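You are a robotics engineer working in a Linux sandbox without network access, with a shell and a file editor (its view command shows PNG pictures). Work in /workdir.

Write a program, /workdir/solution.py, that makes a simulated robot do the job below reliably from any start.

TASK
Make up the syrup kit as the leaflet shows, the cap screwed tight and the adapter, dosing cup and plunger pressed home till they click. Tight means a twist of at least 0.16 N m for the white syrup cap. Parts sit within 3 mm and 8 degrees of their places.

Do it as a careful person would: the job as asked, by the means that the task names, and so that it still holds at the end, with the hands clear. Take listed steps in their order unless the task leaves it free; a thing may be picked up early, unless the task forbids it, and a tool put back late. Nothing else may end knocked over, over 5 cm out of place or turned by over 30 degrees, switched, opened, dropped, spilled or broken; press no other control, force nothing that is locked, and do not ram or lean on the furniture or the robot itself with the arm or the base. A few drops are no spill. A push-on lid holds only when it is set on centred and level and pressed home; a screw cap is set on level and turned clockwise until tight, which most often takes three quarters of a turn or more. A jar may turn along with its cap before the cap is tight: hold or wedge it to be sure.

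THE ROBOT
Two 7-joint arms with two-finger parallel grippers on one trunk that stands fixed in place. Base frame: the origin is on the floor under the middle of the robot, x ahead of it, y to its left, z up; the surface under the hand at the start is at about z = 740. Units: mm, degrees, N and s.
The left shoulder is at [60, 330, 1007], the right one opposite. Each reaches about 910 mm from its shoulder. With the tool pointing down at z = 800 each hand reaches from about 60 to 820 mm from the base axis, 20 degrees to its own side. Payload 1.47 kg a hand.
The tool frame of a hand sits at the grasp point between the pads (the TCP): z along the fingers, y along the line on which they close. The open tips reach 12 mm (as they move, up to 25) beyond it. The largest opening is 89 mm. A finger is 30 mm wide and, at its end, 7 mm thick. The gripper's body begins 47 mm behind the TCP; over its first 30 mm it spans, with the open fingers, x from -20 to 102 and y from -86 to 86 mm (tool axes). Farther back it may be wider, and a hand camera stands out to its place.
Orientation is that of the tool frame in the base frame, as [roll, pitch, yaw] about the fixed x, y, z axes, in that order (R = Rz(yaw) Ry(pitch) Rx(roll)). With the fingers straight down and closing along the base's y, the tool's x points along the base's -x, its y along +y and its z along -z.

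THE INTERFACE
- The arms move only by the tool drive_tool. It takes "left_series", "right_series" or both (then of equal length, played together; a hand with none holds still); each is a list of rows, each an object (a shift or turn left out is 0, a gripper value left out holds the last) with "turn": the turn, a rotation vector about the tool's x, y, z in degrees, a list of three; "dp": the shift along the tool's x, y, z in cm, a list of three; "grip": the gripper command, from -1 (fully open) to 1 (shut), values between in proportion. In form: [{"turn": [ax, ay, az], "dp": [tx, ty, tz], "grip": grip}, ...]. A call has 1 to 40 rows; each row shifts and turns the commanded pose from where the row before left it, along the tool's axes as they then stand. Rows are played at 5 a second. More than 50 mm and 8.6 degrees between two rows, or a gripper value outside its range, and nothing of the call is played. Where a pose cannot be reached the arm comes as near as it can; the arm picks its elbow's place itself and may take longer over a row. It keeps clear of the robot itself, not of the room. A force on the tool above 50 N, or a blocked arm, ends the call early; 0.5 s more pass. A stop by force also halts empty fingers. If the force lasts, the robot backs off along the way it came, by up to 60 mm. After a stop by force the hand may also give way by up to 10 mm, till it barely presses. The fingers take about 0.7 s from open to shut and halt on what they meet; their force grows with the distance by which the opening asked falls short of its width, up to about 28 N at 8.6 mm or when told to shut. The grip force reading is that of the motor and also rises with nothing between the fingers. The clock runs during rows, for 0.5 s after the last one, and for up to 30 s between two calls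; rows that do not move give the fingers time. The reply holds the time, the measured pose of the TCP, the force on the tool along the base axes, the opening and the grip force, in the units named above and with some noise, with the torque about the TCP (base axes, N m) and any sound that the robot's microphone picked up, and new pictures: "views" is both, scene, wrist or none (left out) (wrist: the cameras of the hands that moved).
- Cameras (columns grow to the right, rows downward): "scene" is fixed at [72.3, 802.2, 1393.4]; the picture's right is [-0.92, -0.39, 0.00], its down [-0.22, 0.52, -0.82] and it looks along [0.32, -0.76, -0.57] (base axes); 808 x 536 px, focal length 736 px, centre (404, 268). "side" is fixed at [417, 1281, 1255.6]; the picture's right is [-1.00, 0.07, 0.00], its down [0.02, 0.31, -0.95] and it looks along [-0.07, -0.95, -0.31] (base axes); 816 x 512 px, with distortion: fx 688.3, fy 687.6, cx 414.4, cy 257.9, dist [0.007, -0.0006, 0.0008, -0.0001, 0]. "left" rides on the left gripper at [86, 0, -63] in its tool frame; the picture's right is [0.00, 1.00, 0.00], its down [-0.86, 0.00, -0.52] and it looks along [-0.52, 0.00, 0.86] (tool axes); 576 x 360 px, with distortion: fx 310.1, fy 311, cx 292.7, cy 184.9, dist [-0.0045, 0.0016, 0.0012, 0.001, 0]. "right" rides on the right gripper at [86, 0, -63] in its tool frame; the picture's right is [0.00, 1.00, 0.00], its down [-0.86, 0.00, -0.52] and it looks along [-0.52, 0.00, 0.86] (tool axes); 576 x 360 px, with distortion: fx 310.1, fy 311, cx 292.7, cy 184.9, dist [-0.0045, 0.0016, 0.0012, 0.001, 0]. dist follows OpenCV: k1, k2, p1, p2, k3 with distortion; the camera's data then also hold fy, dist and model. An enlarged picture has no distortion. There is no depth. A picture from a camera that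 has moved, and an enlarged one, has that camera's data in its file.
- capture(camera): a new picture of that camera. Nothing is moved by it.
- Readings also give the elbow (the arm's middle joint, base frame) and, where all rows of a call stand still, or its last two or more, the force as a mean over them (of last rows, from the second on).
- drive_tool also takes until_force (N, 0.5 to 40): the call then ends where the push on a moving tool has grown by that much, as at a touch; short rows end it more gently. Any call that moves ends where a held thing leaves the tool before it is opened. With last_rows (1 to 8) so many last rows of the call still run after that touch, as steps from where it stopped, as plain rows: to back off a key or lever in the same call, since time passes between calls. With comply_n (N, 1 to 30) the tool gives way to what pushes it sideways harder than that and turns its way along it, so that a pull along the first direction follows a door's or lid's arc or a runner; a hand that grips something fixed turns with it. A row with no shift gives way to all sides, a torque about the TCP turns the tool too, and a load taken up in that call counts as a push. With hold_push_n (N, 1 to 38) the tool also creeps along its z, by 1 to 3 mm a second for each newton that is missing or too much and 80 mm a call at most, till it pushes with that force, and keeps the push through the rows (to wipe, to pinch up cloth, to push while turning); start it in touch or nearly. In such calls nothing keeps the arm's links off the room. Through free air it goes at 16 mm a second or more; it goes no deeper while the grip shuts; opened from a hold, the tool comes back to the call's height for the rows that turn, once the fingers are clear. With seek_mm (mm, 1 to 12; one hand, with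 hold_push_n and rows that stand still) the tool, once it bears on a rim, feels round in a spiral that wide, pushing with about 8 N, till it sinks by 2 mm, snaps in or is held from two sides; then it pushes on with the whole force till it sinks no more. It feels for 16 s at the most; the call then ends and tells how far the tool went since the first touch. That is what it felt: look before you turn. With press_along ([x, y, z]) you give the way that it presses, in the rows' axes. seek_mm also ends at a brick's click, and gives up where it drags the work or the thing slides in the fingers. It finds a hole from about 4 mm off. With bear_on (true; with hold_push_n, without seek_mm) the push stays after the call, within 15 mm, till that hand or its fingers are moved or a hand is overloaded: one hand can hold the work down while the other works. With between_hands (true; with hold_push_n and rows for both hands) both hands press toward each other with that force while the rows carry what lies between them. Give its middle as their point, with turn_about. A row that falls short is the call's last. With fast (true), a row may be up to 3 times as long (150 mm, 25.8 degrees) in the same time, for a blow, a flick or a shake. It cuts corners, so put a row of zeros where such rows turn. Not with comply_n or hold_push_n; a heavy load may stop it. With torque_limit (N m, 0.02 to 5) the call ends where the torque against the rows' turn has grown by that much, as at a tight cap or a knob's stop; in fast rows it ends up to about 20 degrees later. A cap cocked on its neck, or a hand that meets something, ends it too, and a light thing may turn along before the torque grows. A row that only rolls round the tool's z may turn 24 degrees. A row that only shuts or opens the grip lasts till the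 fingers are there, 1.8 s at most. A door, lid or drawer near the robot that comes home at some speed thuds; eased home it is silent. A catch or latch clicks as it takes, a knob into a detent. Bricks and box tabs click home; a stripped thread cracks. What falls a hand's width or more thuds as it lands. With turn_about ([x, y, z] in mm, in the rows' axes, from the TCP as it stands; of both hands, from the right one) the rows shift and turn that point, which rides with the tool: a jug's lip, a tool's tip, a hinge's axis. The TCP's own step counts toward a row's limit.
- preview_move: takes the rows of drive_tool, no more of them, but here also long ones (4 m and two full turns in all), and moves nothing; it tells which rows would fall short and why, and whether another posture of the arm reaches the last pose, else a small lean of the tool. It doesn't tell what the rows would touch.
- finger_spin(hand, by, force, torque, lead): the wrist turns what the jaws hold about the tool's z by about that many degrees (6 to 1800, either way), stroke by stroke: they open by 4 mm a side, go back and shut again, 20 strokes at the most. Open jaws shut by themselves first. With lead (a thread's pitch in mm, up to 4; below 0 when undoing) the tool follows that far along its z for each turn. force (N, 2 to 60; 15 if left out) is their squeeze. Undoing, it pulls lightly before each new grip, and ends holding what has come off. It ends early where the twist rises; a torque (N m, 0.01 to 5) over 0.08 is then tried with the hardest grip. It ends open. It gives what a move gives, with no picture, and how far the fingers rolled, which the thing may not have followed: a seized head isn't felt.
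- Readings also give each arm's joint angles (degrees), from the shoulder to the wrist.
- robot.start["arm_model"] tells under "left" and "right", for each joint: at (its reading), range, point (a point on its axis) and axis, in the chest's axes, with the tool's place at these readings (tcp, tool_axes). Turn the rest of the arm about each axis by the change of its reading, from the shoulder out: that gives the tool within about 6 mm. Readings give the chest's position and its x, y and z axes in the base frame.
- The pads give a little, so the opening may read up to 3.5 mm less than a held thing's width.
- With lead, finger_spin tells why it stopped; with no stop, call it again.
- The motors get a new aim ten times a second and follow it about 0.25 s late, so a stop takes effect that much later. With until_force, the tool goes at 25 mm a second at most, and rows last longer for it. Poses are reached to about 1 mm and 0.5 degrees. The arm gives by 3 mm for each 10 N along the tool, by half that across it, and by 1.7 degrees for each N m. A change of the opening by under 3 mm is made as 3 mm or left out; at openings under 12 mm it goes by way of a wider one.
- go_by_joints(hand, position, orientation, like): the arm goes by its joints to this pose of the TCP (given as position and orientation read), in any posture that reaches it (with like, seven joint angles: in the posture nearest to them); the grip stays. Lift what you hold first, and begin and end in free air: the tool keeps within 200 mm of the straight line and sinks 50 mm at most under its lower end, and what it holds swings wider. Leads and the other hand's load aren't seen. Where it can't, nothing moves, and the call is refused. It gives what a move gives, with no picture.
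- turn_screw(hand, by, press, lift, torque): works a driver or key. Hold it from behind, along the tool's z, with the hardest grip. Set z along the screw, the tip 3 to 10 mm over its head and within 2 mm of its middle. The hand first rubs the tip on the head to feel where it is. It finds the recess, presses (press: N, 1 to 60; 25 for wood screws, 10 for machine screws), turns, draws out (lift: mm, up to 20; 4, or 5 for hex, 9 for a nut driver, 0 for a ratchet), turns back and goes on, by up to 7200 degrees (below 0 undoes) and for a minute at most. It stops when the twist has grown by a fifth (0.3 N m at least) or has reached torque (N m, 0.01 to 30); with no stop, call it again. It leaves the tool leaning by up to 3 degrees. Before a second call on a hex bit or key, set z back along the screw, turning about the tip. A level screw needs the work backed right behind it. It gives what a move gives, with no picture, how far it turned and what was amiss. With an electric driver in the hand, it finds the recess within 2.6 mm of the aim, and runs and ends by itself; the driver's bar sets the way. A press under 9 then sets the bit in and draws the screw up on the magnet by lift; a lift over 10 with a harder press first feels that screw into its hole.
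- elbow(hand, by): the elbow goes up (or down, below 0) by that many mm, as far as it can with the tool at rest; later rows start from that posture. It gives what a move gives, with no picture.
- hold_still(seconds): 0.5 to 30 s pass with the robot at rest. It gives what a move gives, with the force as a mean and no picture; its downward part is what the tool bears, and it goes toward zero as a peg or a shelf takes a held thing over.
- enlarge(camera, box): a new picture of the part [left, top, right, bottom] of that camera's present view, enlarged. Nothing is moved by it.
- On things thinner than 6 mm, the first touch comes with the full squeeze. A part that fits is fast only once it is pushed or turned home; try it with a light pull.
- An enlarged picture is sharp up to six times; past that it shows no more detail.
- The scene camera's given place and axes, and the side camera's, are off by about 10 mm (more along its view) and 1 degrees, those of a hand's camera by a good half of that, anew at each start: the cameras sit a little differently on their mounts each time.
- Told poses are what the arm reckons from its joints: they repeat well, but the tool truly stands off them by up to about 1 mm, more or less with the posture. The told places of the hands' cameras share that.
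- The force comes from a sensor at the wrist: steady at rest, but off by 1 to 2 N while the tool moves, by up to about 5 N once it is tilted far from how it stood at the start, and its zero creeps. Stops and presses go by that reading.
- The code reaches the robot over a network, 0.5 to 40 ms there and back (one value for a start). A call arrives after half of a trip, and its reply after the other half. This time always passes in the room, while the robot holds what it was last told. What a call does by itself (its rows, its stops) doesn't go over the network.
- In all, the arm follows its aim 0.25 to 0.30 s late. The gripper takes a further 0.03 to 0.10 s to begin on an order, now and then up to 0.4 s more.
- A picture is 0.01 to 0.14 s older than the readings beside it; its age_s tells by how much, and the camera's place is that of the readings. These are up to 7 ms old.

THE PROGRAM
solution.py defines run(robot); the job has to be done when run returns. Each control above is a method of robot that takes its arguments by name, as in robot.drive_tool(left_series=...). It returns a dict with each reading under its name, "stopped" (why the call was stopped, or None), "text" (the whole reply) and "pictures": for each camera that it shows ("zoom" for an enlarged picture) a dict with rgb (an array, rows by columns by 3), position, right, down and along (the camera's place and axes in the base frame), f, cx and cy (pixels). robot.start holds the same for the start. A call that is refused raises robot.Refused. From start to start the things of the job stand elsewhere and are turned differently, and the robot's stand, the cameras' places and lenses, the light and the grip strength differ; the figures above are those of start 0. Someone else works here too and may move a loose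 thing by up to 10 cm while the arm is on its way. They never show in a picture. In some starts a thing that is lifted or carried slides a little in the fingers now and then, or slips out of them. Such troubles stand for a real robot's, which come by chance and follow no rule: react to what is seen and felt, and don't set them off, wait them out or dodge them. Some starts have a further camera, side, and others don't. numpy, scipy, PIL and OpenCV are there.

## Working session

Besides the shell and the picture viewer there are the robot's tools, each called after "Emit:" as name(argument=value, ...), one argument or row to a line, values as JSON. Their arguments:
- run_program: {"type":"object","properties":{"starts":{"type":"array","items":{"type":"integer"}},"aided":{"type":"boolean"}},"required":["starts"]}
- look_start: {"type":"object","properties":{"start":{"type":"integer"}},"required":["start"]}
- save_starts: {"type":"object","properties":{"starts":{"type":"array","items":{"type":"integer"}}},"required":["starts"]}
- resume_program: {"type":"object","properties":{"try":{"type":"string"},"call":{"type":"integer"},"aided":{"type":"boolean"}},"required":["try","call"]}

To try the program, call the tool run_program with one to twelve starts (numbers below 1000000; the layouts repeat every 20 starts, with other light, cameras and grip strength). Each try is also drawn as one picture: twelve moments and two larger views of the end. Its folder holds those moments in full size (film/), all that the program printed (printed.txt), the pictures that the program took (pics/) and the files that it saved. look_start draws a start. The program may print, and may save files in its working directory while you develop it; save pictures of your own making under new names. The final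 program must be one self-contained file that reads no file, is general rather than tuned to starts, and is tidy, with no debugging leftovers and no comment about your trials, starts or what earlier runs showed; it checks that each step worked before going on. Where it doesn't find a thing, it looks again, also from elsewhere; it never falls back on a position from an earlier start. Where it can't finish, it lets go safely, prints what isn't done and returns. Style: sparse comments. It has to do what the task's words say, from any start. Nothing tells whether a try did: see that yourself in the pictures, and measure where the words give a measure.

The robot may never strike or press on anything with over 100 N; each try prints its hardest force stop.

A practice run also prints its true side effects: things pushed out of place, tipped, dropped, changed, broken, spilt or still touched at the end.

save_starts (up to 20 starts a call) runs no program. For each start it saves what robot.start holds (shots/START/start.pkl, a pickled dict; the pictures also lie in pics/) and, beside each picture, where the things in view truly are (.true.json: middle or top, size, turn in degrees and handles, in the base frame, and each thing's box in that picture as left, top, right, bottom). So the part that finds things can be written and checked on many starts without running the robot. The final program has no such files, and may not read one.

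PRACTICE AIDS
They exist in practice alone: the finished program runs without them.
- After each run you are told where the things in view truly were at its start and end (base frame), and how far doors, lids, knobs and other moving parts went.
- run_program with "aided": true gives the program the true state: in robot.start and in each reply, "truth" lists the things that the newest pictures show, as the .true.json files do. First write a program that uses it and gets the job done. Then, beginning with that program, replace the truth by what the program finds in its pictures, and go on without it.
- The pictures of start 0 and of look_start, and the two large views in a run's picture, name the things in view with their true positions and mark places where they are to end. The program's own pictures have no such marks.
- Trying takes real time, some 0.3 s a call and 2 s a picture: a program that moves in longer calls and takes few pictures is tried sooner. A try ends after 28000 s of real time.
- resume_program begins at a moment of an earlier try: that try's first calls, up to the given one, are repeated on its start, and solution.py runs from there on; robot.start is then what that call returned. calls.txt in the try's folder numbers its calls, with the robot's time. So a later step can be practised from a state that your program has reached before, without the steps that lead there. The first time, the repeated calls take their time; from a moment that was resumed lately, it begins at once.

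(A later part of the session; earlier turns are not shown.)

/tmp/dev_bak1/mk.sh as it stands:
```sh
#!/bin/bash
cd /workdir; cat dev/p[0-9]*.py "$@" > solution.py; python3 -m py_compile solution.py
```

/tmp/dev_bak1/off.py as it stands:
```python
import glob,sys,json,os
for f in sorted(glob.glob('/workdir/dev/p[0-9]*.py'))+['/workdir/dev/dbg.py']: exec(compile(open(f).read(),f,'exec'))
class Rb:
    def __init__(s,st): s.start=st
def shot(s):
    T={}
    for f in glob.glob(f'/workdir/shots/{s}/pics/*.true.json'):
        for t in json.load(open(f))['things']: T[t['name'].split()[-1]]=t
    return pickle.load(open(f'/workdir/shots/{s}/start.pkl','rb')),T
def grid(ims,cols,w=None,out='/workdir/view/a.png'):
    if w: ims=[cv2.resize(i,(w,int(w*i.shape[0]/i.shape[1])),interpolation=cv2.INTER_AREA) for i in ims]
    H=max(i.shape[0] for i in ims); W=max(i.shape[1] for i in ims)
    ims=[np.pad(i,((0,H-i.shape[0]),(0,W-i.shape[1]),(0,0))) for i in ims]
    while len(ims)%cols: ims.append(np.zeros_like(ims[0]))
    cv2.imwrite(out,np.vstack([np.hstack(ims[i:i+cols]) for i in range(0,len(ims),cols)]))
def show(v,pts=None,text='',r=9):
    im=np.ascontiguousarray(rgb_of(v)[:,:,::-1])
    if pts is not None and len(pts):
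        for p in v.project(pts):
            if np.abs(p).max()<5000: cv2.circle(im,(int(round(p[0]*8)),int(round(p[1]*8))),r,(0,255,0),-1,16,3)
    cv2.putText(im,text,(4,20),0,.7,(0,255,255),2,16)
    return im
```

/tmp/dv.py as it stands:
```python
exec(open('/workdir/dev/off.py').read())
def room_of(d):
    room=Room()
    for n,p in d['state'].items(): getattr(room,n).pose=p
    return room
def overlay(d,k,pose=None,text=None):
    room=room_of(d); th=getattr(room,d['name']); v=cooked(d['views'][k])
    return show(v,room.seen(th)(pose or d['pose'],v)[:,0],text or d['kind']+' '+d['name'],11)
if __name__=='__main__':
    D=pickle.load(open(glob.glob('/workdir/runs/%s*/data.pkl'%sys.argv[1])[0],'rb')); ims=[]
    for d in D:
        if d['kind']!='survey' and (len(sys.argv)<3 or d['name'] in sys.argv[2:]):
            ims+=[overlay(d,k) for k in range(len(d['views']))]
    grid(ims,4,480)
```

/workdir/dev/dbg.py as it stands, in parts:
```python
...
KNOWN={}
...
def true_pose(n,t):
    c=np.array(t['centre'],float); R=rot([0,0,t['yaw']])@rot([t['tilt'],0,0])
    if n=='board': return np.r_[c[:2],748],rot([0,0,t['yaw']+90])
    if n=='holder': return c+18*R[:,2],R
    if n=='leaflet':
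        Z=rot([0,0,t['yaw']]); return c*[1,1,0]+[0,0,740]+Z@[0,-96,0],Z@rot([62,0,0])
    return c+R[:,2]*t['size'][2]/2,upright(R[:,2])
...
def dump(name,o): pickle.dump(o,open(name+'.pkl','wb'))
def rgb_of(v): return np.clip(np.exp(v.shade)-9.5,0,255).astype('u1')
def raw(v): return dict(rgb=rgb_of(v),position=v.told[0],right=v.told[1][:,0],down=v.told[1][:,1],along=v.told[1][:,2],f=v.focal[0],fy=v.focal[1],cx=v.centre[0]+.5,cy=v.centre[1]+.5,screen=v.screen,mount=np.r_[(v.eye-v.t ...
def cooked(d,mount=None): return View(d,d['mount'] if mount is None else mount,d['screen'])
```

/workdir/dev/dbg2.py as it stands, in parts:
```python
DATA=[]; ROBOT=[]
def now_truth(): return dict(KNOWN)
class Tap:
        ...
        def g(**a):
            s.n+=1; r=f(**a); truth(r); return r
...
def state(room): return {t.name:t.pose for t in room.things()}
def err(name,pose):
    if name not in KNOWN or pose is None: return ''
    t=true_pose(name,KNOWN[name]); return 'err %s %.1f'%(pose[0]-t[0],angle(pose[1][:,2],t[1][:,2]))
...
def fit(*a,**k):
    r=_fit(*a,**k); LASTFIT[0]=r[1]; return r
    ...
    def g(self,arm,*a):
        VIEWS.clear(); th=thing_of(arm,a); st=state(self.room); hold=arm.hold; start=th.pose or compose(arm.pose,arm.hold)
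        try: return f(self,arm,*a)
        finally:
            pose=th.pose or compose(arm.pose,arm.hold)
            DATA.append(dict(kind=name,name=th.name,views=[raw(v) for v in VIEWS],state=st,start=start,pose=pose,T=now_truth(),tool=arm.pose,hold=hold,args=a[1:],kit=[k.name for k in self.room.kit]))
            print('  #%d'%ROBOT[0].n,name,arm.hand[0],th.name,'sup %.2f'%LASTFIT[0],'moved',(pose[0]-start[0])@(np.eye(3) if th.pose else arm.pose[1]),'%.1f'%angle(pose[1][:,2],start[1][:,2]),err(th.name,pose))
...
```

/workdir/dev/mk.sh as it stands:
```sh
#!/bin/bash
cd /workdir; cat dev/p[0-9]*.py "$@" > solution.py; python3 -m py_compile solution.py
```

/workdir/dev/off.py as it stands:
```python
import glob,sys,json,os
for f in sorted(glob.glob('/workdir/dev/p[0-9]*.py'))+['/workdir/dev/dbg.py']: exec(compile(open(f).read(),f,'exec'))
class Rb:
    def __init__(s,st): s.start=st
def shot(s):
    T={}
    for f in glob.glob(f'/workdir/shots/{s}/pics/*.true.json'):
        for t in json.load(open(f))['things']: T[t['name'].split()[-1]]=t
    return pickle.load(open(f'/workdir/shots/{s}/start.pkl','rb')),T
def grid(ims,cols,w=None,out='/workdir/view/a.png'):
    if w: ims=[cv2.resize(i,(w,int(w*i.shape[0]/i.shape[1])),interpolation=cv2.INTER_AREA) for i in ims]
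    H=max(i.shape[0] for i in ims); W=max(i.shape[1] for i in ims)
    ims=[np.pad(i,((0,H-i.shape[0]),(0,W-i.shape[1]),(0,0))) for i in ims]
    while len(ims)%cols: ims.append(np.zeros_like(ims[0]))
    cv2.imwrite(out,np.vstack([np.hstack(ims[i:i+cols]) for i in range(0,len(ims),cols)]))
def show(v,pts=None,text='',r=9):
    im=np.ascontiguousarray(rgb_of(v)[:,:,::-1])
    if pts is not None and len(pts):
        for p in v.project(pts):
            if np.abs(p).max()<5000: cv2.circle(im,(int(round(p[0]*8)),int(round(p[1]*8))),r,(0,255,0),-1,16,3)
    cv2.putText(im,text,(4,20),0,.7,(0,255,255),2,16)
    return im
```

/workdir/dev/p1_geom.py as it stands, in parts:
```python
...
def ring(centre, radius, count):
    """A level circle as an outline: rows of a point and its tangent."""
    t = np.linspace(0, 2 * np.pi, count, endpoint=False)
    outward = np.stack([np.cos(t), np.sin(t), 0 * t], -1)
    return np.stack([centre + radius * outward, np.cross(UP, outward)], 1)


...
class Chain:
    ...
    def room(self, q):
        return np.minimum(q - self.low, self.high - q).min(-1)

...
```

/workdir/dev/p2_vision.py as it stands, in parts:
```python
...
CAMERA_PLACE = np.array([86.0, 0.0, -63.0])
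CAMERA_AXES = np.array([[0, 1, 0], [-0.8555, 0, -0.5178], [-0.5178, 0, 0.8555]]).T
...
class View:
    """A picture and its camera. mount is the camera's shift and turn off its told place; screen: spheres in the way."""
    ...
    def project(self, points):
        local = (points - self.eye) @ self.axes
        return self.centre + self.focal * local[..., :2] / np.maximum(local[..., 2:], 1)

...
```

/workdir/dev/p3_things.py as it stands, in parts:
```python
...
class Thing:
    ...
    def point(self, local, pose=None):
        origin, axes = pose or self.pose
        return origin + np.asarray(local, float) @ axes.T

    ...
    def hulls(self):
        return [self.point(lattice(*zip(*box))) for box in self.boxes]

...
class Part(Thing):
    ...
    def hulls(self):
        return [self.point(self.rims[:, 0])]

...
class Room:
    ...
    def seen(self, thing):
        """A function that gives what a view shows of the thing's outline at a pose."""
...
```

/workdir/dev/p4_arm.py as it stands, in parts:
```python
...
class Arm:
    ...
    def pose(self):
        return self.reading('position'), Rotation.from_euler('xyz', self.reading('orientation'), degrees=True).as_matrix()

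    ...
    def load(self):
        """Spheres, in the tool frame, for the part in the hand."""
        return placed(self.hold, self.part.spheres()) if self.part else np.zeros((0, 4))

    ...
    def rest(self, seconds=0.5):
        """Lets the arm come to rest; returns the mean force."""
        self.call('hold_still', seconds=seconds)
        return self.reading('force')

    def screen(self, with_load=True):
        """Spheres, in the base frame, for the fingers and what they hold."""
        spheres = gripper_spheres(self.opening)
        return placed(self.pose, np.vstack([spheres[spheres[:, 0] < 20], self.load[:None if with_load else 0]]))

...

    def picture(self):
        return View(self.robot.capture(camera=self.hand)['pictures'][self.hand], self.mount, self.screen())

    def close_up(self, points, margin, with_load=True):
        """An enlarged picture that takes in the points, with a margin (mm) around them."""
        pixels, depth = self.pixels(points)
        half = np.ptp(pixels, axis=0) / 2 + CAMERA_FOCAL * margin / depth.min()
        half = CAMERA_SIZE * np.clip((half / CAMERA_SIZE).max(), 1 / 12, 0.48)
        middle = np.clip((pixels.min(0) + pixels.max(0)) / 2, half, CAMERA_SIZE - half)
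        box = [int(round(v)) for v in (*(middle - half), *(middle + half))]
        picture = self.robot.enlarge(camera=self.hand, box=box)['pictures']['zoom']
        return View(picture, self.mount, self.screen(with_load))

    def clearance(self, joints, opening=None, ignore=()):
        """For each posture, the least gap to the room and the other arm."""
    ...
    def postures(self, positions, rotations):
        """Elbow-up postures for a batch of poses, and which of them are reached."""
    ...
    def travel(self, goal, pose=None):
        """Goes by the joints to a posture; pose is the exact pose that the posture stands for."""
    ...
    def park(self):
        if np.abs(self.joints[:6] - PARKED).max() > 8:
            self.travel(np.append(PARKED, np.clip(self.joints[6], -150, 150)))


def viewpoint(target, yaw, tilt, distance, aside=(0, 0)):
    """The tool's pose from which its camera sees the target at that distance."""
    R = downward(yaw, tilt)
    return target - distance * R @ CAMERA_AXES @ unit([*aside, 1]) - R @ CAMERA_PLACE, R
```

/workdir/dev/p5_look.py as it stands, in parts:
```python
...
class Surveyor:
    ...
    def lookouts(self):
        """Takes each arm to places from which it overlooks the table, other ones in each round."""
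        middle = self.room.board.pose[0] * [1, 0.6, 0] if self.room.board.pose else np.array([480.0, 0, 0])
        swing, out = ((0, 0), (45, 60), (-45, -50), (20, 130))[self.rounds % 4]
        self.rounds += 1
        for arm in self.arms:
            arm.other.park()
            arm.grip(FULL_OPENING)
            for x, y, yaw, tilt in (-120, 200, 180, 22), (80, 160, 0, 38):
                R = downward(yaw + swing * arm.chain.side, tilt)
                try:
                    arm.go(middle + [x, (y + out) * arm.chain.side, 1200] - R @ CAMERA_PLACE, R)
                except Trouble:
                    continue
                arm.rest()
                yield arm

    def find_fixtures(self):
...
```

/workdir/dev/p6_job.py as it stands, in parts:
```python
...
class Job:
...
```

View /workdir/view/a.png

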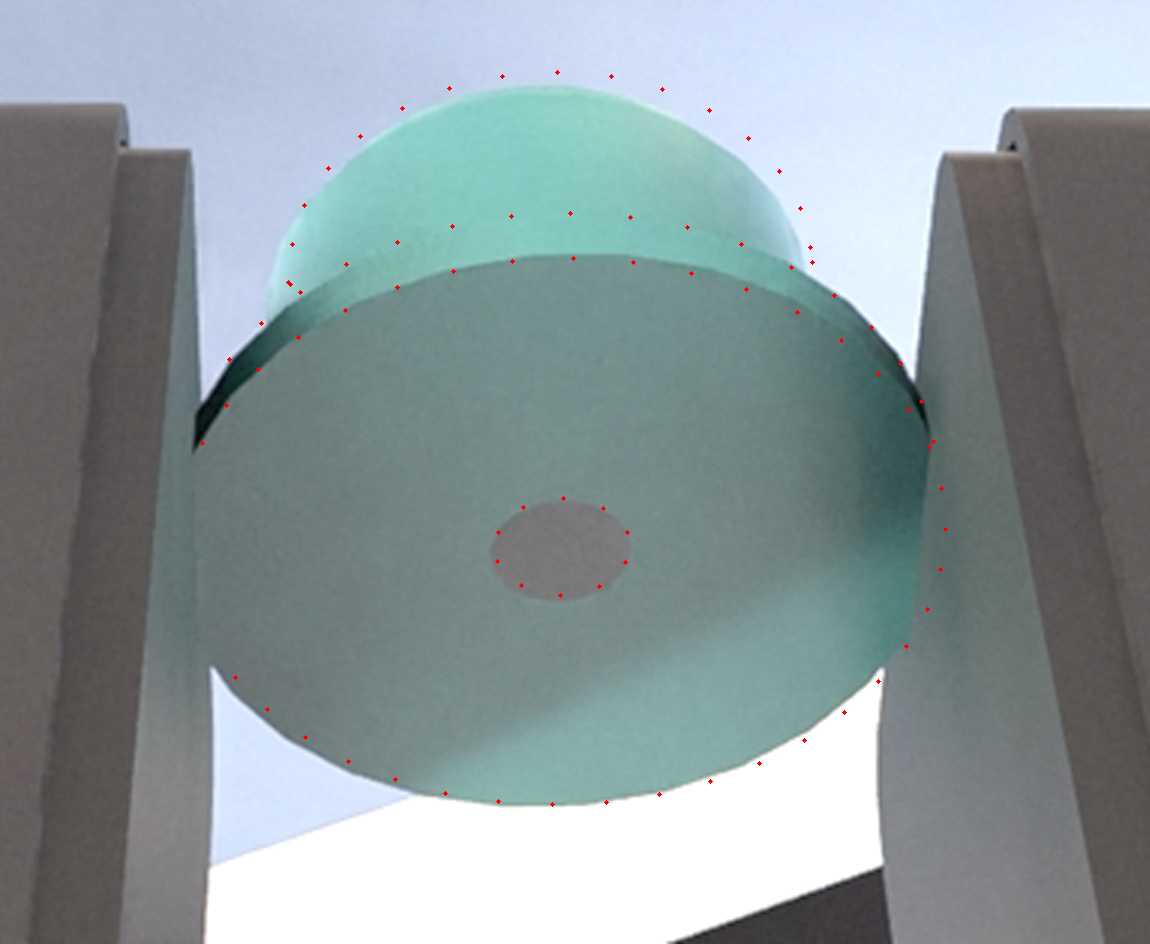

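```bash
cd /workdir; python3 - <<'EOF'
p='dev/p4_arm.py'; s=open(p).read()
s=s.replace("""    def picture(self):
        return View(self.robot.capture(camera=self.hand)['pictures'][self.hand], self.mount, self.screen())
""","""    def view(self, picture, with_load=True):
        \"\"\"The camera is taken to ride on the tool as that is read, so that pictures and moves agree.\"\"\"
        axes = np.array([picture[k] for k in ('right', 'down', 'along')]).T
        place = self.pose[0] + axes @ CAMERA_AXES.T @ CAMERA_PLACE
        return View({**picture, 'position': place}, self.mount, self.screen(with_load))

    def picture(self):
        self.rest()
        return self.view(self.robot.capture(camera=self.hand)['pictures'][self.hand])
""")
s=s.replace("""        picture = self.robot.enlarge(camera=self.hand, box=box)['pictures']['zoom']
        return View(picture, self.mount, self.screen(with_load))
""","""        return self.view(self.robot.enlarge(camera=self.hand, box=box)['pictures']['zoom'], with_load)
""")
open(p,'w').write(s)
p='dev/p5_look.py'; s=open(p).read()
s=s.replace("""                arm.rest()
                yield arm""","""                yield arm""")
open(p,'w').write(s)
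EOF
cat > dev/c3.py <<'EOF'
def run(robot):
    robot=Tap(robot); ROBOT.append(robot); job=Job(robot); room=job.room
    try:
        for a in sorted(job.arms,key=lambda a:-abs(a.pose[0][1])): a.park()
        job.eyes.find_fixtures(); print(*[err(n,getattr(room,n).pose) for n in('board','leaflet','plunger')])
        for p in room.parts[:5]: p.pose=true_pose(p.name,KNOWN[p.name])
        for p in room.parts:
            c=p.point([0,0,-min(p.height/2,26)]); views=[]; a=job.arms[0 if c[1]>0 else 1]; a.other.park()
            for tilt,dist,yaws in((-42,190,range(0,360,15)),(-15,190,range(0,360,15)),(20,200,range(0,360,15))):
                if p is room.barrel and tilt<-20: tilt=5
                poses=[viewpoint(c,y,tilt,dist,(0,-.25)) for y in yaws]; q,ok=a.postures(*map(np.array,zip(*poses))); g=np.where(ok,np.minimum(a.clearance(q),25)-np.abs(q[:,4])/10,-99)
                i=g.argmax()
                if g[i]<3: continue
                try: a.travel(q[i],poses[i])
                except Trouble: continue
                a.rest(1); views.append(raw(a.close_up(p.hulls()[0] if p is not room.bottle else p.point(ring([0,0,-20],20,12)[:,0]),4 if p is not room.bottle else 14)))
                if p is room.plunger: views.append(raw(a.close_up(p.point([0,0,-8]),14)))
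            DATA.append(dict(kind='profile',name=p.name,views=views,state=state(room),pose=p.pose,T=now_truth()))
    except Trouble as e: print('TROUBLE',e)
    finally: dump('data',DATA)
EOF
dev/mk.sh dev/dbg.py dev/dbg2.py dev/c3.py
```

```text
(no output)
```

Emit:
run_program(
  starts=[12],
  aided=true,
)

```text
start 12: the program ran to its end; ended at 184 s after 136 calls; force stops 0; side effects: none; picture: runs/026_start12/film.png
truly, at the start (base frame, mm): beige kit holder middle [451.0, 43.0, 766.0], turned -93.0 degrees; brown syrup bottle middle [351.0, 102.0, 795.0], turned -47.0 degrees; oral syringe barrel middle [423.0, -48.0, 758.0], turned -134.0 degrees; teal neck adapter middle [441.0, 234.0, 754.0], turned -175.0 degrees; white syrup cap middle [376.0, 208.0, 758.0], turned -53.0 degrees; clear dosing cup middle [509.0, -56.0, 759.0], turned 81.0 degrees; purple plunger middle [373.0, -128.0, 788.0], turned -93.0 degrees; syrup work board middle [421.0, 45.0, 757.0], turned -93.0 degrees; syrup leaflet middle [744.0, 62.0, 873.0], turned -87.0 degrees
truly, at the end (base frame, mm): beige kit holder middle [451.0, 43.0, 766.0], turned -93.0 degrees; brown syrup bottle middle [351.0, 102.0, 795.0], turned -47.0 degrees; oral syringe barrel middle [423.0, -48.0, 758.0], turned -134.0 degrees; teal neck adapter middle [441.0, 234.0, 754.0], turned -175.0 degrees; white syrup cap middle [376.0, 208.0, 758.0], turned -53.0 degrees; clear dosing cup middle [509.0, -56.0, 759.0], turned 81.0 degrees; purple plunger middle [373.0, -128.0, 788.0], turned -93.0 degrees; syrup work board middle [421.0, 45.0, 757.0], turned -93.0 degrees; syrup leaflet middle [744.0, 62.0, 873.0], turned -87.0 degrees
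mount [-5.12  1.08  4.89 -0.41  0.08 -0.43] err [-0.21  0.66  0.16] 0.0
mount [-2.4  -2.58  3.99  0.1  -0.31  0.64] err [ 0.15 -0.26  0.32] 0.0
err [ 0.03 -0.15 -0.24] 0.3 err [-1.15  0.49 -0.1 ] 0.7 err [ 1.79 -0.65 -0.83] 0.0
```

```bash
cd /workdir; cat > /tmp/pr.py <<'EOF'
exec(open('/tmp/dv.py').read().split("if __name__")[0])
D=pickle.load(open(glob.glob('/workdir/runs/026*/data.pkl')[0],'rb'))
ims=[]
for d in D:
    if d['name'] not in sys.argv[1:]: continue
    room=room_of(d); th=getattr(room,d['name']); V=[cooked(v) for v in d['views']]
    tl=3 if d['name'] in('barrel','plunger') else .01
    pose=d['pose']
    for reach in (3,1): pose,s=fit(room.seen(th),pose,V,[3,3,3,tl,tl,tl],reach)
    print(d['name'],pose[0],pose[1][:,2],s,len(V))
    for v in V:
        q,s=fit(room.seen(th),pose,[v],[.4,.4,.4,.01,.01,.01],.8); print('  ',q[0]-pose[0],round(s,2))
        im=rgb_of(v)[:,:,::-1]; im=(np.clip(im/np.percentile(im,99.5),0,1)**.8*255).astype('u1'); k=1.6
        im=cv2.resize(im,None,fx=k,fy=k,interpolation=cv2.INTER_CUBIC)
        for px in v.project(room.seen(th)(q,v)[:,0]): cv2.circle(im,(((px+.5)*k-.5)*8).round().astype(int).tolist(),10,(0,0,255),-1,16,3)
        w=im.shape[1]; ims.append(im[:,w//2-310:w//2+310] if d['name']!='barrel' else im)
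grid(ims,3 if 'barrel' not in sys.argv else 2)
EOF
python3 /tmp/pr.py adapter cap cup
```

```text
adapter [440.48 234.42 760.54] [-0.  0.  1.] 0.932806324110672 3
   [ 0.03 -0.08 -0.03] 0.89
   [-0.01 -0.08  0.11] 0.92
   [0.05 0.14 0.25] 1.0
cap [376.37 208.13 768.  ] [-0. -0.  1.] 0.7905236907730673 3
   [ 0.   -0.    0.01] 0.93
   [-0.05  0.04 -0.13] 0.87
   [-0.07 -0.4  -0.46] 0.9
cup [509.68 -56.72 768.34] [0. 0. 1.] 0.662962962962963 3
   [0.45 0.04 0.01] 0.81
   [-0.    0.02  0.05] 0.84
   [-0.46  0.55 -0.1 ] 0.66
```

View /workdir/view/a.png

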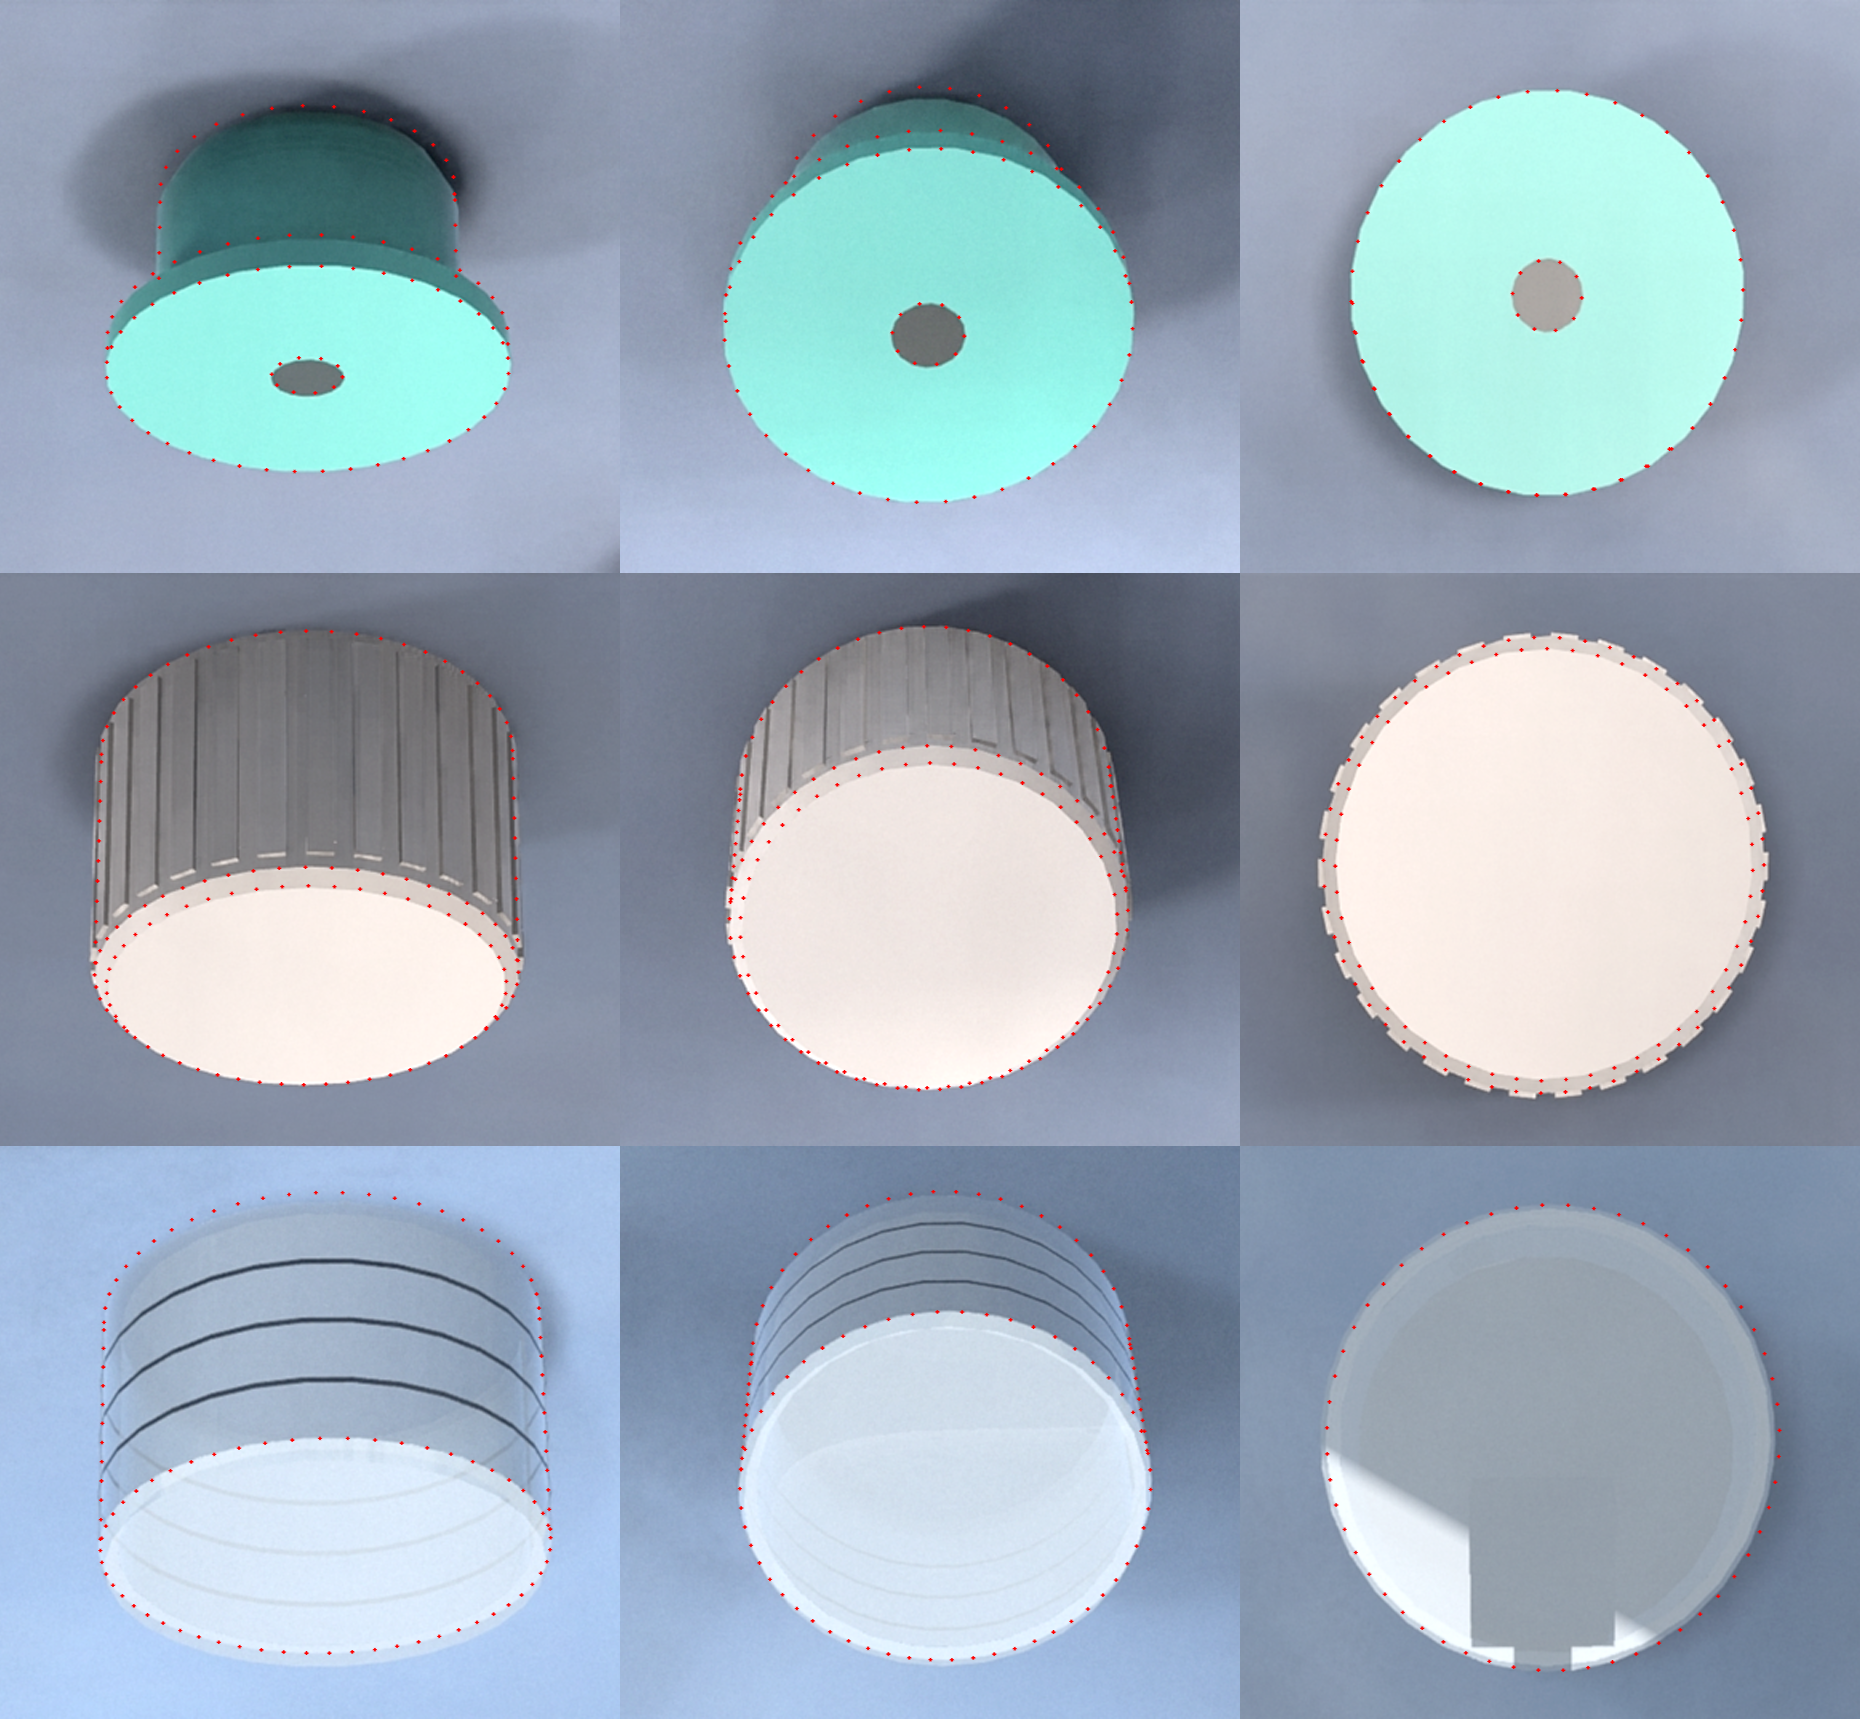

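```bash
cd /workdir; python3 /tmp/pr.py barrel; cp view/a.png view/b.png; python3 /tmp/pr.py plunger bottle; python3 -c "
import cv2
a=cv2.imread('/workdir/view/a.png'); cv2.imwrite('/workdir/view/a.png',cv2.resize(a,None,fx=.85,fy=.85,interpolation=cv2.INTER_AREA))"
```

```text
barrel [396.73 -22.34 761.7 ] [-0.71  0.7   0.08] 0.6405109489051095 3
   [-0.19 -0.15  0.04] 0.73
   [ 0.31 -0.06  0.19] 0.84
   [0.01 0.01 0.08] 0.82
bottle [351.78 101.92 842.67] [0. 0. 1.] 0.7439824945295405 3
   [ 0.25 -0.04  0.09] 0.87
   [-0.02 -0.01  0.02] 0.91
   [-0.64 -0.36  0.23] 0.95
plunger [ 373.13 -128.99  828.28] [0.   0.02 1.  ] 0.650197628458498 6
   [-0.01 -0.1  -0.06] 0.78
   [-0.02 -0.18 -0.03] 0.95
   [-0.33 -0.29  0.07] 0.75
   [-0.29 -0.23  0.16] 0.86
   [-0.02  0.06  0.1 ] 0.62
   [-0.02  0.06  0.1 ] 0.63
```

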